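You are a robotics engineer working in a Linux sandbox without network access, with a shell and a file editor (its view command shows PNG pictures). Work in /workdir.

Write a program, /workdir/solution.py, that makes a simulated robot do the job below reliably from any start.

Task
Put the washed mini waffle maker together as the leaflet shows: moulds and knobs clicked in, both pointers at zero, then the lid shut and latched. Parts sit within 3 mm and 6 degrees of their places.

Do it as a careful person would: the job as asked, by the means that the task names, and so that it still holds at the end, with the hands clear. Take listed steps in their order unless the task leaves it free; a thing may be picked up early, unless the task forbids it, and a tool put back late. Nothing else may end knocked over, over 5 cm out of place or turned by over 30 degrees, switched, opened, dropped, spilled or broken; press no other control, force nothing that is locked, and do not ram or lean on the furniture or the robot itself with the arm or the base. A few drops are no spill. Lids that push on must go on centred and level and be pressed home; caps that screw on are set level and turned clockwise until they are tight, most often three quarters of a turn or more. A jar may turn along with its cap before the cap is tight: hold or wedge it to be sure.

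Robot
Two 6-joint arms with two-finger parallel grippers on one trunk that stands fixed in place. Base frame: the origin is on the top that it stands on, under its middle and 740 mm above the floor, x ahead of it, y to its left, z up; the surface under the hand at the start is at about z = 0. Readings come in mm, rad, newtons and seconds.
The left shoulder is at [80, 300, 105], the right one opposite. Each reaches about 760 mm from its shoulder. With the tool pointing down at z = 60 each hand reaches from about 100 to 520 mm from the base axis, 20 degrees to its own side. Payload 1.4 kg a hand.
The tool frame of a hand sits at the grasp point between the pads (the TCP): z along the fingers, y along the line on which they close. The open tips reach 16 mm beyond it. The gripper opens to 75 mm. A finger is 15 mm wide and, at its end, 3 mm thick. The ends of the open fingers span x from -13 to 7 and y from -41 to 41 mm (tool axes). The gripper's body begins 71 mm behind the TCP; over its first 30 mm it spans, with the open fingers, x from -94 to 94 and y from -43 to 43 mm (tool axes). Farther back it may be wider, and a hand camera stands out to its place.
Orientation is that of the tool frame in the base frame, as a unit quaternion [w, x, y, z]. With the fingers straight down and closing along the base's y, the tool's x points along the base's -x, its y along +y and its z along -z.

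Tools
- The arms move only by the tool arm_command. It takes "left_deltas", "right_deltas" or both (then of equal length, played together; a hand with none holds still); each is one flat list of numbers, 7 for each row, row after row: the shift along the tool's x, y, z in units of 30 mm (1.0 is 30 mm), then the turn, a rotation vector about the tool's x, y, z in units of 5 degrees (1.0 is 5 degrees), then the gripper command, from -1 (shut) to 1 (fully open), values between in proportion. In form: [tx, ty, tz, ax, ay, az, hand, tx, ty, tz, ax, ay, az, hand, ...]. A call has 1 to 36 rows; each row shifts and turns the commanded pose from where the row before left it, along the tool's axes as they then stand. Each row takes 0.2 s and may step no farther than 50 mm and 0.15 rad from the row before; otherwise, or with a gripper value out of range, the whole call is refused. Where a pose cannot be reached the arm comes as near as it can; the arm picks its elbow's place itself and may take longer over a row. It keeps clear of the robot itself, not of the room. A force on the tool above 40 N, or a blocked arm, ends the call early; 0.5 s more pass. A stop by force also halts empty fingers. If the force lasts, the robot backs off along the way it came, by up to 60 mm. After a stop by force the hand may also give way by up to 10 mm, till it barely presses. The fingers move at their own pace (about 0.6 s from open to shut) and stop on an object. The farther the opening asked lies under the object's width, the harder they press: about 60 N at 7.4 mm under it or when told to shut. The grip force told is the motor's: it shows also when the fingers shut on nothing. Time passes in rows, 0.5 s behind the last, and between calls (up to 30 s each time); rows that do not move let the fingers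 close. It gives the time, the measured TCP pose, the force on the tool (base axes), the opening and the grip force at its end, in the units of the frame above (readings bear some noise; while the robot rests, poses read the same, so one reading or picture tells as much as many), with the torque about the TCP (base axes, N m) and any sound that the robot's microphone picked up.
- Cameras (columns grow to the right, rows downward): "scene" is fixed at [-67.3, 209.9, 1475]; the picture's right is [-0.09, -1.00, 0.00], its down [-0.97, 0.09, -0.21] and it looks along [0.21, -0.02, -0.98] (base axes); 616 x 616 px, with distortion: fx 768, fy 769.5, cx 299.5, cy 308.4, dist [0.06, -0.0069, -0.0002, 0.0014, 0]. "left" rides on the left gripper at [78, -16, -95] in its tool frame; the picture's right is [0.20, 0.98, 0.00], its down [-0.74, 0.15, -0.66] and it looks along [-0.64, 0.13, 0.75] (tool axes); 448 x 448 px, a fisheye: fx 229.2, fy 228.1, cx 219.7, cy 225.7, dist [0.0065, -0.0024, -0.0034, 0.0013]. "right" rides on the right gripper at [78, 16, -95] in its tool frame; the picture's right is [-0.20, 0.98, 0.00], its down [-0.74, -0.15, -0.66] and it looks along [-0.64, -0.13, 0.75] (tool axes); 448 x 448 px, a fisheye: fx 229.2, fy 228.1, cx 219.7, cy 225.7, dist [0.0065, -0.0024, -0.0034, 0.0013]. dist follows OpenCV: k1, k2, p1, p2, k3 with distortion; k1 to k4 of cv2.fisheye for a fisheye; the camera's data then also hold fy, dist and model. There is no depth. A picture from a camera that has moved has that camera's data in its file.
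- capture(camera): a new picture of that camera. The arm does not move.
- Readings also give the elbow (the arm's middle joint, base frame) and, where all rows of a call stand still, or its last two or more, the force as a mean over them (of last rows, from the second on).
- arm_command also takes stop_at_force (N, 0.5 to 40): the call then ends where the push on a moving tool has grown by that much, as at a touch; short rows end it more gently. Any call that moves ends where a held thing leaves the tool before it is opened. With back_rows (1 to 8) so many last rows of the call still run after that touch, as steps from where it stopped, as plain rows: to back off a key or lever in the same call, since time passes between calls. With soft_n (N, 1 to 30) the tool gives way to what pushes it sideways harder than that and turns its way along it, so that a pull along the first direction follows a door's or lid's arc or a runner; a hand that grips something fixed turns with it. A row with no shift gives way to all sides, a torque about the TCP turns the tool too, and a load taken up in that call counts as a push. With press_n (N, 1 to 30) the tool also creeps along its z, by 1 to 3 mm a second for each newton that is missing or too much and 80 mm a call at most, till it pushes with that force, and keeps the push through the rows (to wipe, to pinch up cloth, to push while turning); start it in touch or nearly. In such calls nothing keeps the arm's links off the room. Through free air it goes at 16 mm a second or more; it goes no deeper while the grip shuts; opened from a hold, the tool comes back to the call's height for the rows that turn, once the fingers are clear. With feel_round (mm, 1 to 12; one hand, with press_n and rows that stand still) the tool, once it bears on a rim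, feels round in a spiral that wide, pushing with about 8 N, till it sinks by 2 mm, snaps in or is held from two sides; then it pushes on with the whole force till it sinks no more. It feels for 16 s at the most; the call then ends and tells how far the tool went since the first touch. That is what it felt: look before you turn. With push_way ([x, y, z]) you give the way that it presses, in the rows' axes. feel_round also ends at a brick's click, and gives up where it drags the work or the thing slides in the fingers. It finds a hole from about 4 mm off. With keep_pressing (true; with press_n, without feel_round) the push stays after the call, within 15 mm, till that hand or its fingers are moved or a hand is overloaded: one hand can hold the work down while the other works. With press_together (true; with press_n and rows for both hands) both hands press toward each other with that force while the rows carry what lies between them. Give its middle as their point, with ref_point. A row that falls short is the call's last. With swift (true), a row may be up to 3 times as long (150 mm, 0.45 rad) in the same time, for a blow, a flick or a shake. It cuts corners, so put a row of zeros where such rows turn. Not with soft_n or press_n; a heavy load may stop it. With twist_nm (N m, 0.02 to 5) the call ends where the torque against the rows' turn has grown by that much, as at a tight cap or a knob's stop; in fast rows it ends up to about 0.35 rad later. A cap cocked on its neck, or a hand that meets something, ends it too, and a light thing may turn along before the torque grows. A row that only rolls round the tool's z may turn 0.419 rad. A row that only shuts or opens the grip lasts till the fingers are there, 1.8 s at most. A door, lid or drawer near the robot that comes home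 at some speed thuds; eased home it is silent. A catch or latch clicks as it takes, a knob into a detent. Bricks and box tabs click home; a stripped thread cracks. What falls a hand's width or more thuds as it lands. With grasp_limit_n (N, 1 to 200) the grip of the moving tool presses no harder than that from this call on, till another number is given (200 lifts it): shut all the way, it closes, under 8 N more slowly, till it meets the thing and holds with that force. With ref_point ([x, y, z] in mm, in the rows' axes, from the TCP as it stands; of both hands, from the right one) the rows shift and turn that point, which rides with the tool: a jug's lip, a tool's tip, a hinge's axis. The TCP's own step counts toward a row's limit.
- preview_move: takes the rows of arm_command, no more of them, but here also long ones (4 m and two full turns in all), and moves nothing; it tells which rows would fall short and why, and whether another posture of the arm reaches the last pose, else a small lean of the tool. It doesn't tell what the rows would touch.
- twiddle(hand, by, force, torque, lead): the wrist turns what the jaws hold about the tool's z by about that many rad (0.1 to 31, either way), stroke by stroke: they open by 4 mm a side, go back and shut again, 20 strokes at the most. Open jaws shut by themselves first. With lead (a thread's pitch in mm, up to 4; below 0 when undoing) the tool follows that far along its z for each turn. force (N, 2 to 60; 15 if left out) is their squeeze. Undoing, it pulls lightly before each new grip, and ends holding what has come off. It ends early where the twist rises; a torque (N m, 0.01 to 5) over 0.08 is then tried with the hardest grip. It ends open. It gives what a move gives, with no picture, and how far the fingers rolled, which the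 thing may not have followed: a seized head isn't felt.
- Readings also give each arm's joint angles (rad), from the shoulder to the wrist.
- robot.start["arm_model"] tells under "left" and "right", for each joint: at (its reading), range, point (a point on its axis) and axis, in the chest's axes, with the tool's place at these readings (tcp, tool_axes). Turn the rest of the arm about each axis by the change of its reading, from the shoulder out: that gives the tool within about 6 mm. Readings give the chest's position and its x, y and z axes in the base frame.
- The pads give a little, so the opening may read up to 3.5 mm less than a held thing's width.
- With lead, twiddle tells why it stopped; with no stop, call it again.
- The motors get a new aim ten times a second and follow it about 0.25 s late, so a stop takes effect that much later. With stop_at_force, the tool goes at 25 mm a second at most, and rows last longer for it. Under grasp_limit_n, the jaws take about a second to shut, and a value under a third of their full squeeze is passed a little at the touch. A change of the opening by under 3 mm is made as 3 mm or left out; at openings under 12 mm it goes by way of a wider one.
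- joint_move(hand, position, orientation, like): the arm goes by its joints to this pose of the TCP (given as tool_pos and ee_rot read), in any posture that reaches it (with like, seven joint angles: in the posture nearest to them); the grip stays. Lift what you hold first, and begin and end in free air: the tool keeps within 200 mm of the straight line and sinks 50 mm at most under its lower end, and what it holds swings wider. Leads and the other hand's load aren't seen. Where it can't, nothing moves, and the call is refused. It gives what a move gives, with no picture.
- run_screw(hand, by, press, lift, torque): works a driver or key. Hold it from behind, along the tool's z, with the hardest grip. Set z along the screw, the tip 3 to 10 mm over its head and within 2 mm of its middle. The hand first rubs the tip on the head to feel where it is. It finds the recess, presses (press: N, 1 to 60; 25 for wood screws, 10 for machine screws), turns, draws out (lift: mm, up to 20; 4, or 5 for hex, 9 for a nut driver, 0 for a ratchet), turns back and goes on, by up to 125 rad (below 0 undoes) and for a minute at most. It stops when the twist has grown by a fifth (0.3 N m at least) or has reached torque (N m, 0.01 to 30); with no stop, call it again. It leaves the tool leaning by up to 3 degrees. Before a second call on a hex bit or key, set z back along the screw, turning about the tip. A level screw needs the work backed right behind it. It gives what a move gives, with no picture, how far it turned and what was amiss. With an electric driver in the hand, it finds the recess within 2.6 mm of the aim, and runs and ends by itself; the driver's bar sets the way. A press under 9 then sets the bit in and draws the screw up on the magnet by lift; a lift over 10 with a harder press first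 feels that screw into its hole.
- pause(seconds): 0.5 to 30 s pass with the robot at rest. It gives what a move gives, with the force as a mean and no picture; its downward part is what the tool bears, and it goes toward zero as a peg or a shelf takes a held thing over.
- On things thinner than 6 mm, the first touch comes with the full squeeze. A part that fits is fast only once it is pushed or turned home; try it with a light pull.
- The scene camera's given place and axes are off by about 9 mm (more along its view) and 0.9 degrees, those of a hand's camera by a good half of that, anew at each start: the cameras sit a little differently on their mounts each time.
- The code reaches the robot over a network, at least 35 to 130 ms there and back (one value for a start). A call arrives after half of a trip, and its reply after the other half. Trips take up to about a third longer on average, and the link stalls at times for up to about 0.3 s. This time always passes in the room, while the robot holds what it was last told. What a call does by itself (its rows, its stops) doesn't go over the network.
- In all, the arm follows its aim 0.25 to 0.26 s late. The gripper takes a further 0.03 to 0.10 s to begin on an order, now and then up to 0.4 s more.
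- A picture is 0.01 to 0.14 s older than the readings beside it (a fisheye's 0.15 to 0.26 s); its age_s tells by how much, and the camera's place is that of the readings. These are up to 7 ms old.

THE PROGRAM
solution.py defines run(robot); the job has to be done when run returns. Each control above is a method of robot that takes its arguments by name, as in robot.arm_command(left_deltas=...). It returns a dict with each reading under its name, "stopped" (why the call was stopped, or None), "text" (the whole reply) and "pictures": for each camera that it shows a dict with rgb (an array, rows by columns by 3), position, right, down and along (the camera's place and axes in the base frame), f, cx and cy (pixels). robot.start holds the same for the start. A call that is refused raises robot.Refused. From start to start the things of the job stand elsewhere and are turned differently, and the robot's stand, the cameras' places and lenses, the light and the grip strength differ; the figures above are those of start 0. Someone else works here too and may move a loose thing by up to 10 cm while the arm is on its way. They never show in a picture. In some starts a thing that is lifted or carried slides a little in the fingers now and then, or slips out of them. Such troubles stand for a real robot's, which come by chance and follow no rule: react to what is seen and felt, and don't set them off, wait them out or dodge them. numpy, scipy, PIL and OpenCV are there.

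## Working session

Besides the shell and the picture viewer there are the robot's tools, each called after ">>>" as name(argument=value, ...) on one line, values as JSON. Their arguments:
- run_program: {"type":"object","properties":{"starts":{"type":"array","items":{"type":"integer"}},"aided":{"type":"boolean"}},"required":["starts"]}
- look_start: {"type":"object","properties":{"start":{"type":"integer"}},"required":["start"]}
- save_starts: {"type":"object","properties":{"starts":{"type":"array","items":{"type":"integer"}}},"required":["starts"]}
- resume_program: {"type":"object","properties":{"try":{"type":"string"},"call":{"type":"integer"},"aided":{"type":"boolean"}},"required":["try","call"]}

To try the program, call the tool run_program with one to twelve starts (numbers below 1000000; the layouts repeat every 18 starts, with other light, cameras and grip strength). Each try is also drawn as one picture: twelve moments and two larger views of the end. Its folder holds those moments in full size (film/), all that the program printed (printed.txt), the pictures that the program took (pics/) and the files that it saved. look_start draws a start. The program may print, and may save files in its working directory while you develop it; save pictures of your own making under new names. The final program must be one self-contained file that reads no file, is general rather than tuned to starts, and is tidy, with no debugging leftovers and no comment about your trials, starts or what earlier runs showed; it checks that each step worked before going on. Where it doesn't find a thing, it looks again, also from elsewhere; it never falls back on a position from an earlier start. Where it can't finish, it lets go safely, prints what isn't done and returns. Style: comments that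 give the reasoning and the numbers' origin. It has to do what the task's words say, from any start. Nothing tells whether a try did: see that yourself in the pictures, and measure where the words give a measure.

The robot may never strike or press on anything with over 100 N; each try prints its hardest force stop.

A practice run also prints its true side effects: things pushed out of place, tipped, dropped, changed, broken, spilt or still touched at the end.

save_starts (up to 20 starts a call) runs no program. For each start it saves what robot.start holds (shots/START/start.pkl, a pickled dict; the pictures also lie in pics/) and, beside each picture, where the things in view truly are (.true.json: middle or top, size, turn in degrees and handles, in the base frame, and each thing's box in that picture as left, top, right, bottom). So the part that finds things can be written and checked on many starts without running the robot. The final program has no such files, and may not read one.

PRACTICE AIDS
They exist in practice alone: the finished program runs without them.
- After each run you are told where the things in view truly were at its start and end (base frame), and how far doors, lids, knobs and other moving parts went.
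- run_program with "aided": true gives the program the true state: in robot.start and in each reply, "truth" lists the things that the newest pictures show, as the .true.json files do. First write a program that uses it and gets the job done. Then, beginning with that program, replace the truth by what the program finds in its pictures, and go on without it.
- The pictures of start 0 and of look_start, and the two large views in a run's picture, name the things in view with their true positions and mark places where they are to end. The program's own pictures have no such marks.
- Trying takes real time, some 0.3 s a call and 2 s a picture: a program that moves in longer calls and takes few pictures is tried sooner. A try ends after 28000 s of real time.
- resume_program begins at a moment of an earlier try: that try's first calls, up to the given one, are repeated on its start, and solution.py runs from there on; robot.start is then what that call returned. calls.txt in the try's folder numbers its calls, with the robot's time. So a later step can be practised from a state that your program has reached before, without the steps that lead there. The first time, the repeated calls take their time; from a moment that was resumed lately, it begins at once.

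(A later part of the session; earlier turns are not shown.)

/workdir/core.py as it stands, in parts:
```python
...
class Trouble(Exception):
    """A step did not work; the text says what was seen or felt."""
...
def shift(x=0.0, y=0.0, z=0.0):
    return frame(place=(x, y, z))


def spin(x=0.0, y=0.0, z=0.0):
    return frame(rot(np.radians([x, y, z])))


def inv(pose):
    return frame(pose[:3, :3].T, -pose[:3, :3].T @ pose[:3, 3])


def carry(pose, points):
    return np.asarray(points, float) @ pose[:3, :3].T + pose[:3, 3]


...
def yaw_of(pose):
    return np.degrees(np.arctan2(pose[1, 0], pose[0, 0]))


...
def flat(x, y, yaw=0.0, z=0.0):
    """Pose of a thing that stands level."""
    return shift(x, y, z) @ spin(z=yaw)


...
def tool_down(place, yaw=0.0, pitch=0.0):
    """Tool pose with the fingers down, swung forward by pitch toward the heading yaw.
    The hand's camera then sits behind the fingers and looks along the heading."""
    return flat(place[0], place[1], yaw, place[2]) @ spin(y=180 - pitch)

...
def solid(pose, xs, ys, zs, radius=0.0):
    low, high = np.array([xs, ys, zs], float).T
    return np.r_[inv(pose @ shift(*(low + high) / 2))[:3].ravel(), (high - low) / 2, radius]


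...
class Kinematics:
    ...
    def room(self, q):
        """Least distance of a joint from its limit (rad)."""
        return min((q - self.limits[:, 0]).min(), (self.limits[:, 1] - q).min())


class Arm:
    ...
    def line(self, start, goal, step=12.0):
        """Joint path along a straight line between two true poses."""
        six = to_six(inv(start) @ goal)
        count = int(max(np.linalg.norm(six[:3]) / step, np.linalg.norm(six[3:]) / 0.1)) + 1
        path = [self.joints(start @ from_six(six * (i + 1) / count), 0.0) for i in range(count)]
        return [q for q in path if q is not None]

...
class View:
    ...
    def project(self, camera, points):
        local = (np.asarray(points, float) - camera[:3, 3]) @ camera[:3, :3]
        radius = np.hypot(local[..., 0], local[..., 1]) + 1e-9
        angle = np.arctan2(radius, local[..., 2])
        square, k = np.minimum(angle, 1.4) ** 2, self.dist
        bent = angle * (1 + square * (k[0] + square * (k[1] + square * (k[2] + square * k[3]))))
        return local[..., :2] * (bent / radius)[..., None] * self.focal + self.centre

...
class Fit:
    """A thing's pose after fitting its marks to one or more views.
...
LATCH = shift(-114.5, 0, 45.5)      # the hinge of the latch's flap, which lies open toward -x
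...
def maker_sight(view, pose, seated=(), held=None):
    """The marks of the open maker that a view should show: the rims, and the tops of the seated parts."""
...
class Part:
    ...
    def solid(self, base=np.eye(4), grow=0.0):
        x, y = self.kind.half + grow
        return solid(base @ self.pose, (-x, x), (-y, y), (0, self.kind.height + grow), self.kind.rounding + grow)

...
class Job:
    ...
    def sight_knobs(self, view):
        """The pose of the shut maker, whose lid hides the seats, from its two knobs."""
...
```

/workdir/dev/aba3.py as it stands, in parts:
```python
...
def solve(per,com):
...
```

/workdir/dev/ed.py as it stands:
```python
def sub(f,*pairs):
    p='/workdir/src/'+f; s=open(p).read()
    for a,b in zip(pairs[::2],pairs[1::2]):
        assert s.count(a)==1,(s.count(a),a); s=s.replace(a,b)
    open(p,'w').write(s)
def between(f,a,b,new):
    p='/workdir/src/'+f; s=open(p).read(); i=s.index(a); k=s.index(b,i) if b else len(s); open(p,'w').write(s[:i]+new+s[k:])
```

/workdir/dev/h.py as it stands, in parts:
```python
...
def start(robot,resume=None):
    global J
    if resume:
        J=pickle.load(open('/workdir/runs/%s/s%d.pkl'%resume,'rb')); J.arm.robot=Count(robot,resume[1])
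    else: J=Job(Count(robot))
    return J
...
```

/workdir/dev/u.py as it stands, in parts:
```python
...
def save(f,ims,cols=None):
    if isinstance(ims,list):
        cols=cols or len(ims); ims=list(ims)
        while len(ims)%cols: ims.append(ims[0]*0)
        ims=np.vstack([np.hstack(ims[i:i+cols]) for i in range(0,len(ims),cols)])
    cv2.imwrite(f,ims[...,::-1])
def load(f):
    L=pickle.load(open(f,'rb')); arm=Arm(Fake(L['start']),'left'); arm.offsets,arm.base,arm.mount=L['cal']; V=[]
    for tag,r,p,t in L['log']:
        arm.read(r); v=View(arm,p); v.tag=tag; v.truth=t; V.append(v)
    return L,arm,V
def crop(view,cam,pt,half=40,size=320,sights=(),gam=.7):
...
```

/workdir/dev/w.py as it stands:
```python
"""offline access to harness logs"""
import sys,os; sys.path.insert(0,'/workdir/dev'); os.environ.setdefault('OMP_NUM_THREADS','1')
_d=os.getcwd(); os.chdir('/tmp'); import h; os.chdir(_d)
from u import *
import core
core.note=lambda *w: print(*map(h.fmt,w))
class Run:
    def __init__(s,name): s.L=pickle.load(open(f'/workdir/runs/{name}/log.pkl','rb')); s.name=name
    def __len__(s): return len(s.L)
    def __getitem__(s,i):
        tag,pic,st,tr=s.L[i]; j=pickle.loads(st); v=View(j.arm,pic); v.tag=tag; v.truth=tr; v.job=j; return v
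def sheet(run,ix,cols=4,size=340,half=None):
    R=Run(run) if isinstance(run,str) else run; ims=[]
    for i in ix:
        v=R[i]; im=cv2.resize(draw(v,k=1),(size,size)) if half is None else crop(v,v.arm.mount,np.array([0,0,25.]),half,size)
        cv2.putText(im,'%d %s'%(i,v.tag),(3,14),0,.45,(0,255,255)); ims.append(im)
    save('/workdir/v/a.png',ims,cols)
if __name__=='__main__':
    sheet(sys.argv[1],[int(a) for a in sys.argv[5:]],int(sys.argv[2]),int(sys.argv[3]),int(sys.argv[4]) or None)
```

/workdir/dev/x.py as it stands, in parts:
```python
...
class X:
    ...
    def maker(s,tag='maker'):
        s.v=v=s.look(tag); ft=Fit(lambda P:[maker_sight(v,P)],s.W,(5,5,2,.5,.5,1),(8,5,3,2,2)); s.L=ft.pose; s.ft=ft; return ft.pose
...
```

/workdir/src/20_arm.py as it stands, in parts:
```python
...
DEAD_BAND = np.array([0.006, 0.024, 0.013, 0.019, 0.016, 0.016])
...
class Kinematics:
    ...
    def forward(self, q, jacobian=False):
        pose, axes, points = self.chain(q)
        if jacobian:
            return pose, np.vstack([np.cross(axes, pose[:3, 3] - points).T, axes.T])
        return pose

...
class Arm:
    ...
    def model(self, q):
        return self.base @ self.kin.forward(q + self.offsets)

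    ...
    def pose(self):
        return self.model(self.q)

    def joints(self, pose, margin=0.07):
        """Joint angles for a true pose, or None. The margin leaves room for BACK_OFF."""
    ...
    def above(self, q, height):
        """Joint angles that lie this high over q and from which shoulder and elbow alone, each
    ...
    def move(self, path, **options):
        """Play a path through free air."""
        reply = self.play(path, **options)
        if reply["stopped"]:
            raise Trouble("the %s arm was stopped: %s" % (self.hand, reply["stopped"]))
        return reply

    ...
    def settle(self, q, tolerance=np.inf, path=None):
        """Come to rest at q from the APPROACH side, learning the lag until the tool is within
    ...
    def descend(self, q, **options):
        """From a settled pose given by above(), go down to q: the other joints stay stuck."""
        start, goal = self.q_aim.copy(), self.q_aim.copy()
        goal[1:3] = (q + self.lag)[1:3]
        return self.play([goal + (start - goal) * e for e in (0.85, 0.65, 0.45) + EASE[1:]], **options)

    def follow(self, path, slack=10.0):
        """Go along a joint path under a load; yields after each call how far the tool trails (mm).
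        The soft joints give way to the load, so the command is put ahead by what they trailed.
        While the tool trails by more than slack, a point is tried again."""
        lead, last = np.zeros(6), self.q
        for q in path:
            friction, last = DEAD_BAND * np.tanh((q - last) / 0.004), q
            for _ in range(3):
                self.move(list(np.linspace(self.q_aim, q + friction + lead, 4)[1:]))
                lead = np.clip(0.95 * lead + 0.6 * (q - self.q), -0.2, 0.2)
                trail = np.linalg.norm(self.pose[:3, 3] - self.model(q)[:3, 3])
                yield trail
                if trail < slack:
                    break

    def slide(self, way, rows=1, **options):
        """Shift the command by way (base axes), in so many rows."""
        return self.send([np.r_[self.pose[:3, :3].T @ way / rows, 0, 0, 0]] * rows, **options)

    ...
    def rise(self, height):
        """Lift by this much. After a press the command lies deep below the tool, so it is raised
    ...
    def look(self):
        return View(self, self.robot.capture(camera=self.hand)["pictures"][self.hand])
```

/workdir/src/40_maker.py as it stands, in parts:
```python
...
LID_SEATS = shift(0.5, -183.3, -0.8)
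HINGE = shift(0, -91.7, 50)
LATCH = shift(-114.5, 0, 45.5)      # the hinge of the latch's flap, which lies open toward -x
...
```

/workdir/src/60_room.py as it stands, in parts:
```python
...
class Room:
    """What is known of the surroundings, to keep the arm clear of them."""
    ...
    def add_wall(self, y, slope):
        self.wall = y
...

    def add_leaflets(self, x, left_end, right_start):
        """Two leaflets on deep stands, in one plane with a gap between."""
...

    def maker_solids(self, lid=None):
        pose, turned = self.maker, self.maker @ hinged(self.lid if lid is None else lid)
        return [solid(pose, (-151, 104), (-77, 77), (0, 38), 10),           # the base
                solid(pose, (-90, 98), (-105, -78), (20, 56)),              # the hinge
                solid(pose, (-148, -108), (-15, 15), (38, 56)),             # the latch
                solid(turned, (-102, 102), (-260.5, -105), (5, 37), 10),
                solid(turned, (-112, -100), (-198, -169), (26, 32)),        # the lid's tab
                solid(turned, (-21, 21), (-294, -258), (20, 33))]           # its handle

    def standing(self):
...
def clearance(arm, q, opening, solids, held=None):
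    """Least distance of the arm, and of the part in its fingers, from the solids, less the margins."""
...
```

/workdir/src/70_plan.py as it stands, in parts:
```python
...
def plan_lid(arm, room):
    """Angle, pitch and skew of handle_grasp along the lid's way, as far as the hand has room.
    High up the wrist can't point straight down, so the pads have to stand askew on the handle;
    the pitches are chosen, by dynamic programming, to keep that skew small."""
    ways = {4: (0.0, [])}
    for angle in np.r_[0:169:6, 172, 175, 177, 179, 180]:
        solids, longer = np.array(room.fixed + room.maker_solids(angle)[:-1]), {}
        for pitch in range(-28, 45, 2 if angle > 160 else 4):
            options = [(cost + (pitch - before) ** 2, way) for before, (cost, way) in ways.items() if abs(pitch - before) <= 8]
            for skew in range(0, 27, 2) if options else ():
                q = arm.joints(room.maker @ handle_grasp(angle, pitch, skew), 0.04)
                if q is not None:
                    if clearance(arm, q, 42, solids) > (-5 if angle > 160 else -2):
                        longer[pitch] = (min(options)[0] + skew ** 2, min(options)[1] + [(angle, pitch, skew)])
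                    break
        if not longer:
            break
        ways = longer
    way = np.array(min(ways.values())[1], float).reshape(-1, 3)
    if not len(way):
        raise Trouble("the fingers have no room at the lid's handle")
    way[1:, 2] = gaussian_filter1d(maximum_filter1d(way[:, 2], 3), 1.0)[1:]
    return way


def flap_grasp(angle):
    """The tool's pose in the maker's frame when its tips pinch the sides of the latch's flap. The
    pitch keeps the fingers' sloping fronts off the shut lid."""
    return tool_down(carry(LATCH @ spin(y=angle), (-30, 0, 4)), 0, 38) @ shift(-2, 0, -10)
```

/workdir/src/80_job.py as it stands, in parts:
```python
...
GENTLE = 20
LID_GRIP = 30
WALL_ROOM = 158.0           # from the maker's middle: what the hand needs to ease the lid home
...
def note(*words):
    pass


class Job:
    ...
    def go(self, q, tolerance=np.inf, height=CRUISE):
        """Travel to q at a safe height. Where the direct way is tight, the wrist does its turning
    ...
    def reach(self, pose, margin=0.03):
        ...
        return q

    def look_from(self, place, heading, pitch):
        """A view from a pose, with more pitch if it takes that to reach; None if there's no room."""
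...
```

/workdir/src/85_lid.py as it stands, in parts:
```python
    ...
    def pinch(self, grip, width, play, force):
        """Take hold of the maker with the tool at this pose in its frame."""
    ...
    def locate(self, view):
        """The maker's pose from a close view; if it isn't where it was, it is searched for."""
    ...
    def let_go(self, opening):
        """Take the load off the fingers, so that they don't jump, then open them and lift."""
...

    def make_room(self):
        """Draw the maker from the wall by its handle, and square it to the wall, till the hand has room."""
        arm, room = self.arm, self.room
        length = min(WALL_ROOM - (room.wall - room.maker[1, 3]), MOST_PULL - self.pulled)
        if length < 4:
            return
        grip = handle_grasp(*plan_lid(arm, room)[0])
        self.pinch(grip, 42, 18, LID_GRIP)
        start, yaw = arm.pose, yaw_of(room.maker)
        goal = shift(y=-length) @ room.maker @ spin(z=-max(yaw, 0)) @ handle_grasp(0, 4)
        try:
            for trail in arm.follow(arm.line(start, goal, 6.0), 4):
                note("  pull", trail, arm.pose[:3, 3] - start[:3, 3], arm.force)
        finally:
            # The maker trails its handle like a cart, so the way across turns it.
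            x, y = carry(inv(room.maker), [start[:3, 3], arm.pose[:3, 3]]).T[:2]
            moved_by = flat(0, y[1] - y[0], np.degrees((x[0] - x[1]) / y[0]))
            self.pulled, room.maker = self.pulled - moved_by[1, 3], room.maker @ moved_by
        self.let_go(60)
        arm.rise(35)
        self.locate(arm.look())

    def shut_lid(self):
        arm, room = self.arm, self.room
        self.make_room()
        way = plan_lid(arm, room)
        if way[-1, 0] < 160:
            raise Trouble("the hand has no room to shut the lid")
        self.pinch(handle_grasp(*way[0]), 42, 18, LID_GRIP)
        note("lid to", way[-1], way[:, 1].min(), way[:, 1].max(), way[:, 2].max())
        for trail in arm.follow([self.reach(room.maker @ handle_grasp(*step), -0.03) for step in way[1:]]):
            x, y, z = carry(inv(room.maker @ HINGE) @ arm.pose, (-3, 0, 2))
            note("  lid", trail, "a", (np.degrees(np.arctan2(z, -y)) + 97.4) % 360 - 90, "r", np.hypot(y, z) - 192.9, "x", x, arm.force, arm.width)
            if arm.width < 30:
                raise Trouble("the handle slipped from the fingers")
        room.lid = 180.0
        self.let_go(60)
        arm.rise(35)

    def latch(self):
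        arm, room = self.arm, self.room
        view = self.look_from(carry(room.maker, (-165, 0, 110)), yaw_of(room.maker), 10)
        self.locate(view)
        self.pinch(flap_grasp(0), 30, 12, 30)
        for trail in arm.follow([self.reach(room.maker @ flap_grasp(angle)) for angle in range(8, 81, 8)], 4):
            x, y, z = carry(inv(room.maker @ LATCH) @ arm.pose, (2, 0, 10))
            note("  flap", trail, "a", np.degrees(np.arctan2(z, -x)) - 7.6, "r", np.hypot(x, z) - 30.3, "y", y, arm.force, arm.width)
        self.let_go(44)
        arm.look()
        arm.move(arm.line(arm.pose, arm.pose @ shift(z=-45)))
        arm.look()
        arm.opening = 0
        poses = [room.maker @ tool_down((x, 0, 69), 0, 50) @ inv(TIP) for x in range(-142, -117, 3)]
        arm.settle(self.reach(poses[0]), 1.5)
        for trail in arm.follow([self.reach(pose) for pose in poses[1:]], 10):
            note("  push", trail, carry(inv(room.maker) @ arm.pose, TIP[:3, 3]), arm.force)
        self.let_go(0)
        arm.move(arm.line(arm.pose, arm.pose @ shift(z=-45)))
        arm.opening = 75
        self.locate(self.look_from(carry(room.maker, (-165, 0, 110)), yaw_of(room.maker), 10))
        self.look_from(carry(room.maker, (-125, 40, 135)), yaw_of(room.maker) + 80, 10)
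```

```bash
cd /workdir && for s in 14 16; do echo == $s; cut -c1-250 runs/029_start$s/notes.txt | grep -v "refit\|held"; done
```

```text
== 14
29 p13 calibrated 5 1.03
29 p13 maker [398.7 532.5] 4.47 wall 619.35
31 p14 (drip 161.00 615.00 0.10) (corn 499.00 18.00 0.10) (moul 150.00 175.00 2.50) (moul 150.00 72.00 1.40) (heat 235.00 169.00 1.30) (drip 272.00 242.00 2.00) (corn 464.00 251.00 0.10) (moul 309.00 2.00 2.70) (moul 283.00 72.00 1.80) (moul 425.00 -
31 p14 STATE x t 75.00
35 p16 heat knob [-130.    46.6] from [233.8 167.6] cost 20.74 pitch 10.00
40 p17   gripped 25.90 [-1.6  2.1  1.2  0.6  0.   0.3]
42 p18   maker 0.94 44 [ 1.5  1.4 -0.7 -0.1 -0.1 -0.1] [1.5 0.9 1.2]
44 p19   maker 0.92 33 [-1.1 -0.3 -0.8 -0.2  0.4  0.1] [1.4 0.9 1.1]
46 p19   down [-0.2 -0.2  1.3  0.2  0.2  0.1]
47 p19   press 12 [ 0.1  1.8 -1.8  1.   0.6 -0. ] 0
48 p19   press 20 [ 0.4  1.8 -3.6  2.1  0.9 -0.7] 1
54 p19 STATE heat knob t 149.20
56 p20 timer knob [-130.   -46.6] from [289.8 130.9] cost 2.94 pitch 5.00
62 p21   gripped 25.80 [-2.2  0.5 -0.1  0.4  0.5  0.2]
64 p22   maker 0.95 162 [ 0.9 -0.2  0.3  0.   0.2 -0. ] [0.4 0.2 0.3]
66 p23   maker 0.93 159 [ 0.4  0.3 -0.1  0.1  0.2 -0.1] [0.4 0.2 0.3]
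72 p23   down [-0.5 -0.1  1.6  0.3  0.1  0.3]
73 p23   press 12 [-0.7  1.   0.1  0.5  0.1  0.4] 0
74 p23   press 20 [-0.8  1.  -1.   0.7 -0.3  0.6] 1
80 p23 STATE timer knob t 202.80
82 p24   maker 1.00 30 [ 0.  -2.1 -0.6 -0.1 -0.   0.3] [6.  3.2 0.7]
86 p24 pinch 42.00 [-0.2 -0.3 -1.8 -0.1 -0.1 -0.2]
87 p24   pull 5.15 [ 0.1 -0.7  0.4] [9.8 3.4 1.2]
88 p24   pull 4.92 [ 0.1 -1.   0.2] [8.6 4.4 0.5]
89 p24   pull 3.84 [-0.4 -1.9 -0.1] [10.7  3.9  1.9]
90 p24   pull 6.07 [-3.3 -4.2 -0.5] [8.4 4.1 2.3]
91 p24   pull 5.74 [-3.7 -4.4 -0.5] [5.4 5.7 1.3]
92 p24   pull 5.55 [-4.4 -4.4 -0.4] [ 4.2  6.4 -1. ]
93 p24   pull 8.41 [-6.  -6.6 -0.5] [9.1 6.5 1.4]
94 p24   pull 8.00 [-6.4 -6.9 -0.6] [8.6 7.9 1.8]
95 p24   pull 7.70 [-6.4 -7.3 -0.6] [7.5 8.1 1.5]
96 p24   pull 11.36 [-7.9 -8.7 -0.9] [ 7.8 10.8  1.8]
97 p24   pull 9.15 [ -9.8 -10.5  -0.9] [ 8.7 11.   3.2]
98 p24   pull 8.88 [-10.3 -10.7  -0.9] [ 7.4 10.   1.7]
99 p24   pull 11.07 [-12.8 -13.4  -1. ] [ 8.1 13.   3.7]
100 p24   pull 9.00 [-14.  -15.4  -1.3] [ 6.8 12.4  1.7]
101 p24   pull 7.97 [-14.1 -16.4  -1.3] [ 5.  12.5  2.9]
102 p24   pull 5.30 [-15.5 -24.2  -1.1] [ 5.8 11.4  1.3]
103 p24   pull 5.10 [-15.5 -24.5  -1.2] [ 7.8 13.5  3.2]
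104 p24   pull 5.10 [-15.5 -24.5  -1.3] [ 7.9 11.4  2.2]
105 p24   pull 6.95 [-18.4 -27.4  -2.3] [ 8.4 12.3  2.9]
106 p24   pull 6.82 [-18.5 -27.5  -2.2] [ 9.2 12.9  4.1]
107 p24   pull 4.72 [-18.7 -29.7  -2.4] [ 9.6 12.8  3.7]
108 p24   pull 5.60 [-21.  -33.8  -2.1] [ 6.3 13.5  1.1]
109 p24   pull 5.52 [-21.  -33.9  -2.2] [ 7.4 13.9  1.7]
110 p24   pull 2.75 [-22.9 -36.2  -2.3] [ 8.7 11.5  2.3]
118 p25   maker 1.00 35 [-1.2  2.4 -2.1 -0.7 -0.2 -0.1] [2.4 3.4 0.8]
120 p26   maker 1.00 31 [-0.   0.2 -0.8 -0.4 -0.1  0.1] [6.  3.3 0.7]
123 p26 pinch 42.00 [ 0.3 -0.4 -2.3  0.   0.1 -0.1]
123 p26 lid to [162.  44.   0.] 4.00 44.00 15.87
124 p26   lid 11.12 a 2.65 r 0.25 x 0.14 [ 1.8  2.4 -7.4] 42.00
125 p26   lid 6.24 a 4.10 r 0.26 x -0.09 [ 2.7  1.6 -8.3] 41.90
126 p26   lid 1.42 a 11.62 r 0.50 x -0.69 [-0.8  1.5 -7.4] 42.00
127 p26   lid 2.06 a 17.41 r -0.79 x -0.46 [ 0.1  0.3 -8.6] 42.00
128 p26   lid 2.19 a 23.45 r -0.64 x -1.19 [-1.8  0.6 -8.8] 42.00
129 p26   lid 3.35 a 29.08 r -0.40 x -1.64 [ 2.  -0.4 -8.7] 41.90
130 p26   lid 5.38 a 35.06 r 1.12 x -4.57 [ 2.1 -1.1 -7.4] 42.00
131 p26   lid 8.37 a 41.18 r 2.34 x -7.90 [ 0.3 -2.9 -7.9] 42.40
132 p26   lid 11.77 a 46.15 r 3.18 x -9.89 [-1.4 -3.8 -8. ] 43.00
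133 p26   lid 11.17 a 46.75 r 3.68 x -9.98 [-1.2 -3.4 -8.4] 43.10
134 p26   lid 10.94 a 47.19 r 3.90 x -10.08 [ 0.7 -4.5 -5.1] 43.30
135 p26   lid 12.08 a 52.68 r 5.04 x -10.15 [-2.1 -5.1 -6. ] 44.60
136 p26   lid 11.28 a 53.11 r 5.11 x -9.67 [-6.5 -5.1 -8.3] 44.80
137 p26   lid 11.07 a 53.25 r 5.05 x -9.57 [-4.2 -4.9 -3.9] 44.80
138 p26   lid 14.53 a 57.24 r 5.78 x -9.69 [-5.5 -7.3 -4.4] 45.40
139 p26   lid 12.72 a 58.17 r 5.69 x -9.63 [-3.2 -9.1 -0.8] 45.50
140 p26   lid 12.07 a 58.46 r 5.68 x -9.35 [-5.8 -8.7 -1.1] 45.50
141 p26   lid 13.35 a 63.58 r 5.90 x -8.83 [ -4.8 -10.7   1.2] 45.80
142 p26   lid 11.22 a 65.04 r 6.05 x -8.88 [-4.7 -9.1  3.4] 46.10
143 p26   lid 10.63 a 66.26 r 6.21 x -8.55 [-10.7  -9.3   1.9] 46.10
144 p26   lid 13.13 a 69.49 r 5.87 x -8.16 [ -6.7 -11.5   7.1] 46.30
145 p26   lid 11.22 a 70.41 r 5.64 x -8.10 [ -3.7 -12.1   9. ] 46.30
146 p26   lid 10.93 a 70.63 r 5.83 x -8.02 [ -4.9 -11.6   9.4] 46.30
147 p26   lid 16.98 a 82.34 r 5.35 x -6.43 [-7.3 -9.4  9.7] 45.70
148 p26   lid 17.22 a 82.46 r 5.33 x -6.14 [-6.  -6.7 11.5] 45.60
149 p26   lid 16.65 a 82.30 r 5.20 x -6.03 [-3.6 -7.  16.1] 45.50
150 p26   lid 7.98 a 82.14 r 1.87 x -4.67 [-11.9  -9.1  14.8] 45.60
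151 p26   lid 16.28 a 85.35 r 1.87 x -4.23 [ -8.4 -11.1  17.1] 45.40
== 16
29 p13 calibrated 5 0.75
29 p13 maker [411.5 411.7] -2.28 wall 522.68
29 p13 (drip 209.00 354.00 0.60) (moul 131.00 33.00 1.10) (heat 113.00 173.00 2.40) (time 200.00 62.00 1.10) (moul 334.00 -104.00 1.00) (moul 410.00 -103.00 1.30) (moul 222.00 -10.00 1.90) (moul 560.00 -56.00 0.60) (moul 336.00 -19.00 2.10) (moul 427
29 p13 STATE x t 67.80
54 p25 drag heat knob [113.4 174.7] [ 23.5 -55.2   0. ]
59 p26   left 60.00 19.76 [-1.8  2.3 -2.3]
60 p26   left 11.23 13.36 [-1.1  2.9 -1.2]
61 p26   left -3.06 7.97 [-1.5  4.   0.2]
```

```bash
cd /workdir && python dev/w.py 029_start8 3 440 0 26 27 28 29 30 31 && python - <<'E'
import sys; sys.path.insert(0,'/workdir/dev')
from w import *
R=Run('029_start8')
for i in (26,30,31):
    print([t for t in R[i].truth if 'maker' in t['name'] or 'latch' in t['name']])
E
```

```text
[{'name': 'mini waffle maker', 'centre': [379.0, 464.0, 28.0], 'size': [177.0, 256.0, 55.0], 'yaw': -93.0, 'tilt': 0, 'foot_top_z': [0.0, 56.0]}]
[{'name': 'mini waffle maker', 'centre': [379.0, 464.0, 28.0], 'size': [177.0, 256.0, 55.0], 'yaw': -93.0, 'tilt': 0, 'foot_top_z': [0.0, 56.0]}]
[{'name': 'mini waffle maker', 'centre': [379.0, 464.0, 28.0], 'size': [177.0, 256.0, 55.0], 'yaw': -93.0, 'tilt': 0, 'foot_top_z': [0.0, 56.0]}]
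```

View /workdir/v/a.png

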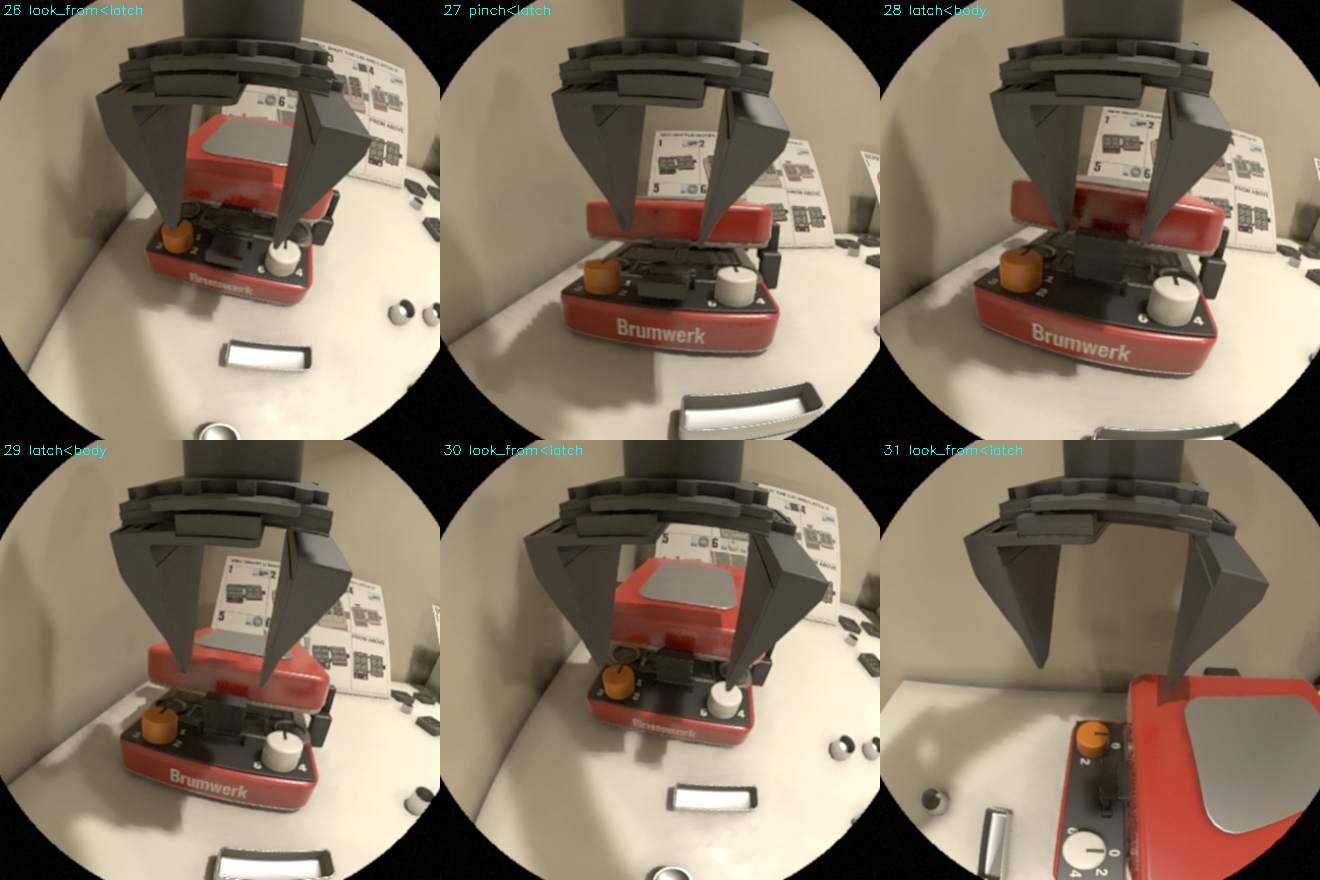

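```bash
cd /workdir && python - <<'E'
import sys; sys.path.insert(0,'/workdir/dev')
from w import *
R=Run('029_start8'); ims=[]
for i in (26,27,28,29,30,31):
    v=R[i]; M=R[31].job.room.maker
    ims.append(crop(v,inv(M)@v.camera,np.array([-120,0,60.]),42,400,gam=.45))
save('v/a.png',ims,3)
E
cat start0/pics/000_scene.json | head -c 600; ls shots/8 shots/8/pics 2>/dev/null; python - <<'E'
import json,glob
for f in glob.glob('/workdir/shots/8/**/*.true.json',recursive=True):
    d=json.load(open(f)); d=d if isinstance(d,list) else d.get('things')
    print([t for t in d if 'maker' in t['name']][:3])
E
```

```text
{"position": [-67.3, 209.9, 1475.0], "right": [-0.0941, -0.9956, 0.0], "down": [-0.9735, 0.092, -0.2095], "along": [0.2086, -0.0197, -0.9778], "f": 768.0, "cx": 299.5, "cy": 308.4, "fy": 769.5, "dist": [0.06, -0.0069, -0.0002, 0.0014, 0], "model": "radial", "age_s": 0.042}shots/8:
pics
start.pkl

shots/8/pics:
000_left.json
000_left.png
000_left.true.json
000_right.json
000_right.png
000_right.true.json
000_scene.json
000_scene.png
000_scene.true.json
[{'name': 'mini waffle maker', 'centre': [374.0, 480.0, 28.0], 'size': [177.0, 256.0, 55.0], 'yaw': -84.0, 'tilt': 0, 'foot_top_z': [0.0, 56.0], 'box': [102, 185, 185, 307]}]
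[{'name': 'mini waffle maker', 'centre': [374.0, 480.0, 28.0], 'size': [177.0, 256.0, 55.0], 'yaw': -84.0, 'tilt': 0, 'foot_top_z': [0.0, 56.0]}]
[{'name': 'mini waffle maker', 'centre': [374.0, 480.0, 28.0], 'size': [177.0, 256.0, 55.0], 'yaw': -84.0, 'tilt': 0, 'foot_top_z': [0.0, 56.0], 'box': [281, 34, 479, 284]}]
```

View /workdir/v/a.png

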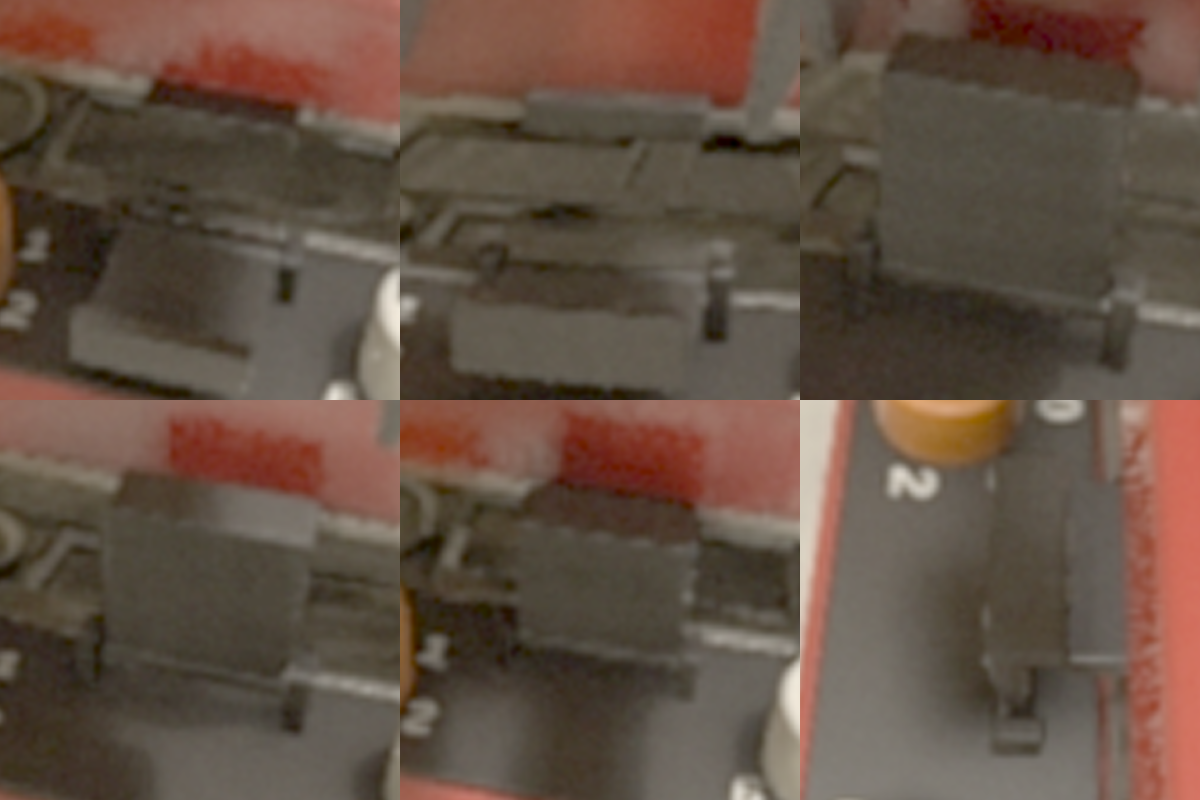

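```bash
cd /workdir && python - <<'E'
import sys; sys.path.insert(0,'/workdir/dev')
from w import *
R=Run('029_start8'); ims=[]
def wire(im,v,cam,pt,half,size,P,segs,col):
    u=v.project(cam,pt); k=size/(2*half); A=np.array([[-k,0,size/2+k*u[0]],[0,-k,size/2+k*u[1]]])
    for a,b in segs:
        p=[(A@np.r_[x,1]*16).astype(int).tolist() for x in v.project(cam,carry(P,[a,b]))]
        cv2.line(im,p[0],p[1],col,1,cv2.LINE_AA,4)
prof=[(0,-2),(-32.5,-2),(-32.5,10.5)]
segs=[((a[0],y,a[1]),(b[0],y,b[1])) for a,b in zip(prof,prof[1:]) for y in (-15,15)]+[((a[0],-15,a[1]),(a[0],15,a[1])) for a in prof]
tab=[((-112,-14,74),(-112,14,74)),((-112,-14,74),(-102,-14,74)),((-112,-14,68),(-112,14,68)),((-102,-14,74),(-102,14,74))]
for i,angs in ((26,[0]),(27,[0]),(28,[75,90]),(29,[75,90]),(30,[75,90]),(31,[75,90])):
    v=R[i]; j=v.job; j.room.maker=R[31].job.room.maker; j.room.lid=180
    try: M=j.sight_knobs(v)
    except Trouble: M=j.room.maker
    cam=inv(M)@v.camera; pt=np.array([-120,0,60.]); print(i,cam[:3,3])
    im=crop(v,cam,pt,42,440,gam=.45)
    for a,c in zip(angs,((0,255,0),(255,255,0))): wire(im,v,cam,pt,42,440,LATCH@spin(y=a),segs,c)
    wire(im,v,cam,pt,42,440,np.eye(4),tab,(0,255,255))
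    ims.append(im)
save('v/a.png',ims,3)
E
```

```text
  knobs 0.86 38 12 [ 0.18  0.2   0.36  0.03 -0.01  0.15]
26 [-258.34  -23.18  186.26]
  knobs 0.65 54 1 [ 0.7  -0.27  0.71  0.09  0.01 -0.01]
27 [-269.81  -20.67  105.25]
  knobs 0.74 62 3 [ 1.32  0.09  0.56  0.05 -0.03 -0.14]
28 [-242.51  -18.46  111.76]
  knobs 0.84 69 13 [-0.09 -1.13  1.    0.02  0.02 -0.29]
29 [-266.97  -18.74  139.69]
  knobs 0.81 51 28 [ 0.    0.    0.25  0.03  0.   -0.  ]
30 [-257.87  -17.48  188.61]
  knobs 0.92 66 3 [0.11 0.65 0.35 0.03 0.02 0.09]
31 [-125.27  -58.31  210.36]
```

View /workdir/v/a.png

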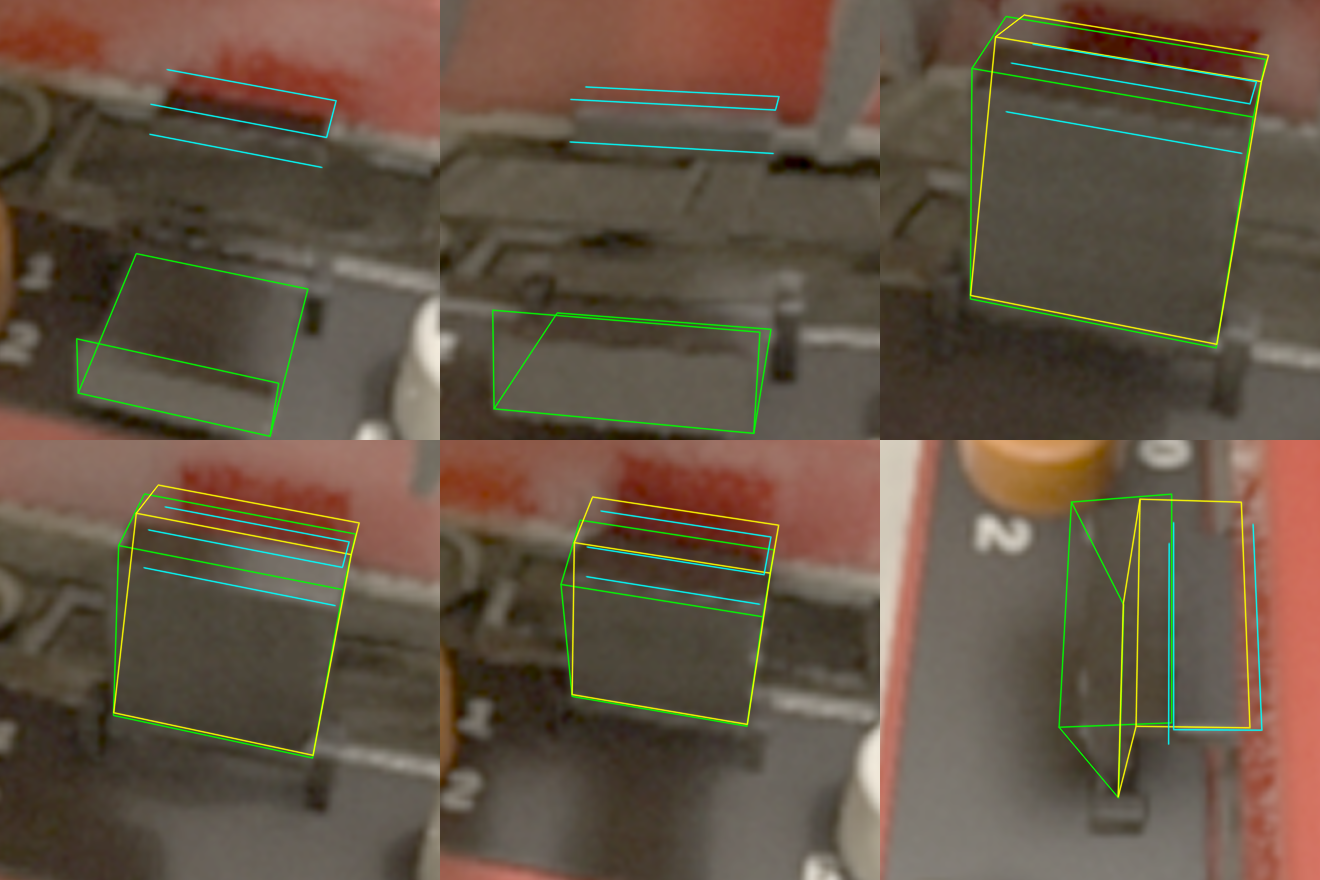

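```bash
cd /workdir && cat > dev/wire.py <<'E'
from w import *
def wire(im,v,cam,pt,half,size,P,segs,col,n=6):
    u=v.project(cam,pt); k=size/(2*half); A=np.array([[-k,0,size/2+k*u[0]],[0,-k,size/2+k*u[1]]])
    for a,b in segs:
        p=np.array([(A@np.r_[x,1]*16) for x in v.project(cam,carry(P,np.linspace(a,b,n)))]).astype(np.int32)
        cv2.polylines(im,[p],False,col,1,cv2.LINE_AA,4)
def box(xs,ys,zs):
    C=list(itertools.product(xs,ys,zs)); return [(a,b) for a in C for b in C if a<b and sum(i!=k for i,k in zip(a,b))==1]
prof=[(0,-2),(-31,-2),(-31,8)]
FL=[((a[0],y,a[1]),(b[0],y,b[1])) for a,b in zip(prof,prof[1:]) for y in (-15,15)]+[((a[0],-15,a[1]),(a[0],15,a[1])) for a in prof]
E
python - <<'E'
import sys; sys.path.insert(0,'/workdir/dev')
from wire import *
R=Run('029_start8'); ims=[]
v=R[27]; j=v.job; M=j.sight_knobs(v); cam=inv(M)@v.camera; pt=np.array([-102,0,66.])
im=crop(v,cam,pt,115,700,gam=.5)
wire(im,v,cam,pt,115,700,np.eye(4),[((-102,-77,z),(-102,77,z)) for z in (37,65,95)],(0,255,0)); ims.append(im)
for i in (11,):
    v=R[i]; M=R[14].job.room.maker; v.arm.offsets,v.arm.base,v.arm.mount=j.arm.offsets,j.arm.base,j.arm.mount
    M=Fit(lambda p:[maker_sight(v,p)],M,(20,20,20,5,5,5),(10,6,4,3,2,2)).pose
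    cam=inv(M)@v.camera; pt=np.array([-102,-183,30.]); print(cam[:3,3])
    im=crop(v,cam,pt,70,700,gam=.5)
    wire(im,v,cam,pt,70,700,np.eye(4),[((-102,-260,z),(-102,-106,z)) for z in (5,35)]+box((-112,-102),(-198,-169),(26,32)),(0,255,0)); ims.append(im)
save('v/a.png',ims,2)
E
```

```text
  knobs 0.65 54 1 [ 0.54 -0.61  0.7   0.09  0.01 -0.2 ]
[-106.49  -12.4   214.03]
```

View /workdir/v/a.png

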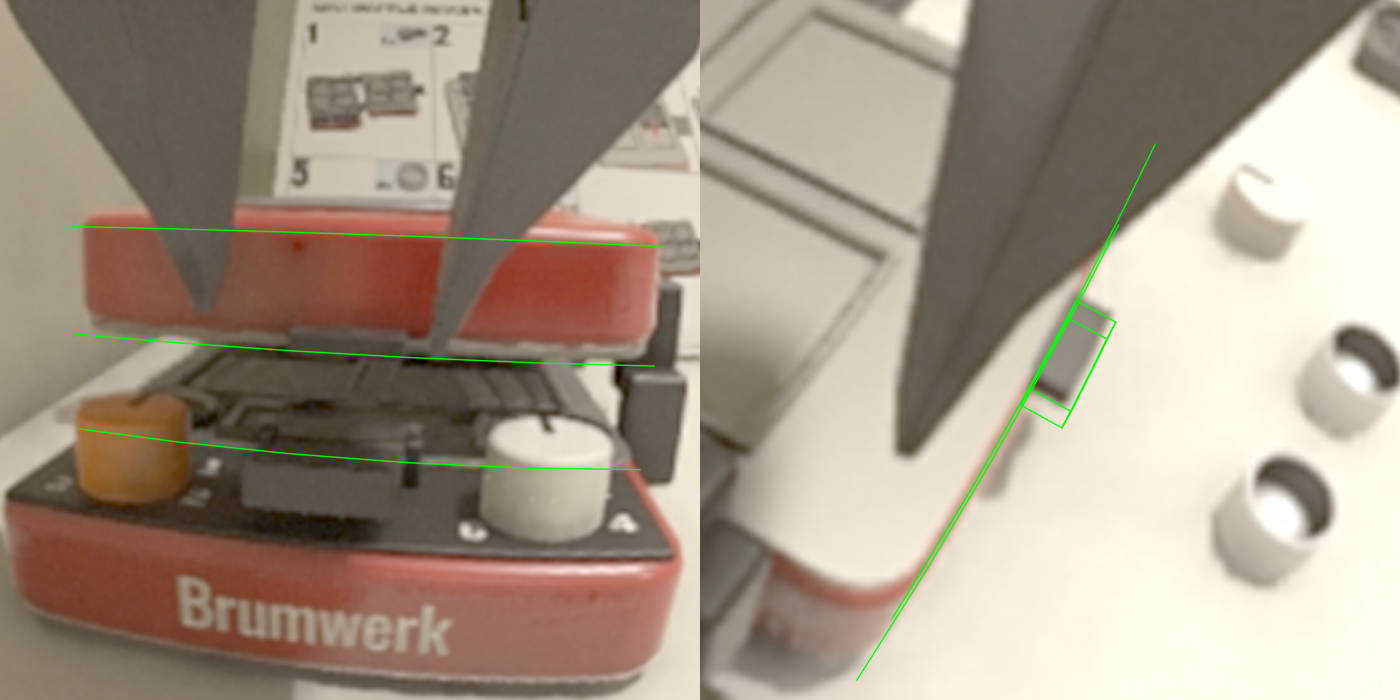

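```bash
cd /workdir && cat > /tmp/e2.py <<'E'
import sys; sys.path.insert(0,'/workdir/dev')
from ed import *
between('20_arm.py','    def follow(self','    def slide(self','''    def follow(self, path, slack, most=30.0, force=None):
        """Go along a joint path under a load; yields after each call how far the tool trails (mm).
        The soft wrist gives way to the load, so the three big joints put the command ahead by what
        the tool trailed, up to most. While it trails by more than slack, a point is tried again."""
        lead, last = np.zeros(3), self.q
        for i, q in enumerate(path):
            friction, last = DEAD_BAND * np.tanh((q - last) / 0.004), q
            jacobian = self.kin.forward(q + self.offsets, True)[1]
            options = {} if force is None else {"grasp_limit_n": float(force[i])}
            for _ in range(3):
                goal = q + friction + np.r_[np.linalg.solve(jacobian[:3, :3], lead), 0, 0, 0]
                self.move(list(np.linspace(self.q_aim, goal, 4)[1:]), **options)
                trail = self.model(q)[:3, 3] - self.pose[:3, 3]
                lead = 0.95 * lead + 0.7 * trail
                lead *= min(1, most / np.linalg.norm(lead))
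                self.lead = lead
                yield np.linalg.norm(trail)
                if np.linalg.norm(trail) < slack:
                    break

''')
sub('40_maker.py','HINGE = shift(0, -91.7, 50)','HINGE = shift(0, -91.7, 51)')
sub('60_room.py','''                solid(pose, (-148, -108), (-15, 15), (38, 56)),             # the latch
                solid(turned, (-102, 102), (-260.5, -105), (5, 37), 10),
                solid(turned, (-112, -100), (-198, -169), (26, 32)),        # the lid's tab
                solid(turned, (-21, 21), (-294, -258), (20, 33))]           # its handle
''','''                solid(turned, (-102, 102), (-260.5, -105), (2, 36), 10),
                solid(turned, (-112, -100), (-198, -169), (29, 35)),        # the lid's tab
                solid(turned, (-21, 21), (-294, -258), (20, 33)),           # its handle
                solid(pose, (-146, -110), (-15, 15), (38, 54))]             # the latch
''')
sub('70_plan.py','room.maker_solids(angle)[:-1]','room.maker_solids(angle)[:-2]')
between('70_plan.py','def flap_grasp',None,'''def flap_grasp(angle, heading, pitch):
    """The tool's pose in the maker's frame when its tips pinch the sides of the latch's flap."""
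    return tool_down(carry(LATCH @ spin(y=angle), (-27, 0, 3)), heading, pitch) @ shift(-2, 0, -10)


def flap_push(angle, heading, tilt):
    """The tool's pose when the flat back of a shut finger, 12 mm above its end and 5 mm thick
    there, lies against the flap's outer corner."""
    corner = carry(LATCH @ spin(y=angle), (-31, 0, -2))
    return shift(*corner - [5, 0, 0]) @ spin(y=-tilt) @ tool_down((0, 0, 0), heading) @ shift(-2, 0, -4)


def first_clear(arm, room, pose_of, angles, choices, opening):
    """The first of the choices with which the arm has room at all these angles of the flap."""
    solids = np.array(room.barred + room.fixed + room.maker_solids()[:-1] +
                      [part.solid(room.maker) for part in room.seated[-2:]])
    for choice in choices:
        path = [arm.joints(room.maker @ pose_of(angle, *choice)) for angle in angles]
        if all(q is not None and clearance(arm, q, opening, solids) > 0 for q in path):
            return choice
    raise Trouble("the hand has no room at the latch")

''')
sub('85_lid.py','''for step in way[1:]]):''','''for step in way[1:]], 10,
                                force=np.interp(way[1:, 2], (0, 5), (LID_GRIP, 10))):''',
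'''np.hypot(y, z) - 192.9, "x", x, arm.force, arm.width)''','''np.hypot(y, z) - 193.1, "x", x, arm.force, arm.lead, arm.width)''','+ 97.4)','+ 97.7)',
'''                note("  pull", trail, arm.pose[:3, 3] - start[:3, 3], arm.force)''','''                pass
            note("  pull", trail, arm.pose[:3, 3] - start[:3, 3], arm.force, arm.lead)''',
'arm.line(start, goal, 6.0), 4)','arm.line(start, goal, 6.0), 5, 45)')
between('85_lid.py','    def latch(self)',None,'''    def lift_flap(self):
        arm, room = self.arm, self.room
        # Near its own foot the arm has no room for the camera behind the fingers, unless it turns aside.
        choice = first_clear(arm, room, flap_grasp, (0, 55), itertools.product((0, -8, -16, -24), (25, 18, 12)), 42)
        note("flap", choice)
        self.pinch(flap_grasp(0, *choice), 30, 12, 30)
        for trail in arm.follow([self.reach(room.maker @ flap_grasp(angle, *choice)) for angle in range(8, 57, 8)], 4, 45):
            x, y, z = carry(inv(room.maker @ LATCH) @ arm.pose, (2, 0, 10))
            note("  flap", trail, "a", np.degrees(np.arctan2(z, -x)) - 6.3, "r", np.hypot(x, z) - 27.2, "y", y, arm.force, arm.lead, arm.width)
        self.let_go(44)
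        arm.rise(30)

    def push_flap(self):
        arm, room = self.arm, self.room
        choice = first_clear(arm, room, flap_push, (45, 90), itertools.product((90, -90), (14, 8, 20)), 0)
        arm.opening = 0
        self.go(arm.above(self.reach(room.maker @ shift(-7) @ flap_push(45, *choice)), 35), 3)
        q = self.reach(self.locate(arm.look()) @ shift(-7) @ flap_push(45, *choice))
        arm.settle(arm.above(q, 25), 1.5)
        arm.descend(q)
        for trail in arm.follow([self.reach(room.maker @ flap_push(angle, *choice)) for angle in range(48, 105, 8)], 3, 60):
            note("  push", trail, carry(inv(room.maker) @ arm.pose, (2, 0, 4)) + [5, 0, 0], np.degrees(np.arcsin((inv(room.maker) @ arm.pose)[0, 2])), arm.force, arm.lead)
        self.let_go(0)
        arm.slide(room.maker[:3, 0] * -20, 3)
        arm.rise(30)

    def latch(self):
        arm, room = self.arm, self.room
        arm.opening = 75
        self.locate(self.look_from(carry(room.maker, (-140, 10, 125)), yaw_of(room.maker) + 80, 10))
        self.lift_flap()
        self.push_flap()
        arm.opening = 75
        self.locate(self.look_from(carry(room.maker, (-125, 40, 135)), yaw_of(room.maker) + 80, 10))
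        self.look_from(carry(room.maker, (-150, 10, 125)), yaw_of(room.maker) + 85, 35)


''')
sub('80_job.py','LID_GRIP = 30','LID_GRIP = 25')
E
python /tmp/e2.py; python dev/build.py; cat > dev/t38.py <<'E'
from w import *
R=Run('029_start8'); v=R[len(R)-1]; j=v.job; arm=j.arm
for x,y,a,w in ((375,366,0,520),(375,366,5,520),(345,380,0,520),(380,375,0,520),(406,367,0,520),(419,365,0,515),(410,490,-3,646),(398,496,0,620),(440,480,0,640)):
    M=flat(x,y,a); room=Room(arm.foot); room.maker=M; room.add_wall(w,0); room.add_leaflets(M[0,3]+125,250,30); room.seated=j.room.seated; room.lid=180
    o=[]
    for f,an,ch,op in ((flap_grasp,(0,55),itertools.product((0,-8,-16,-24),(25,18,12)),42),(flap_push,(45,90),itertools.product((90,-90),(14,8,20)),0)):
        try: o.append(first_clear(arm,room,f,an,ch,op))
        except Trouble: o.append(None)
    room.lid=0
    print(x,y,a,w-y,o,plan_lid(arm,room)[-1])
E
python dev/t38.py
```

```text
375 366 0 154 [(-16, 25), (90, 14)] [180.  28.   0.]
375 366 5 154 [None, (90, 14)] [179.  30.   0.]
345 380 0 140 [(-16, 25), (-90, 14)] [175.  34.   0.]
380 375 0 145 [(-8, 25), (90, 14)] [177.  32.   0.]
406 367 0 153 [(0, 25), (90, 14)] [180.  28.   0.]
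419 365 0 150 [(0, 25), (90, 14)] [179.  30.   0.]
410 490 -3 156 [(0, 25), (90, 14)] [180.  28.   0.]
398 496 0 124 [(0, 25), None] [168.  40.   0.]
440 480 0 160 [(0, 25), (90, 14)] [180.  28.   0.]
```

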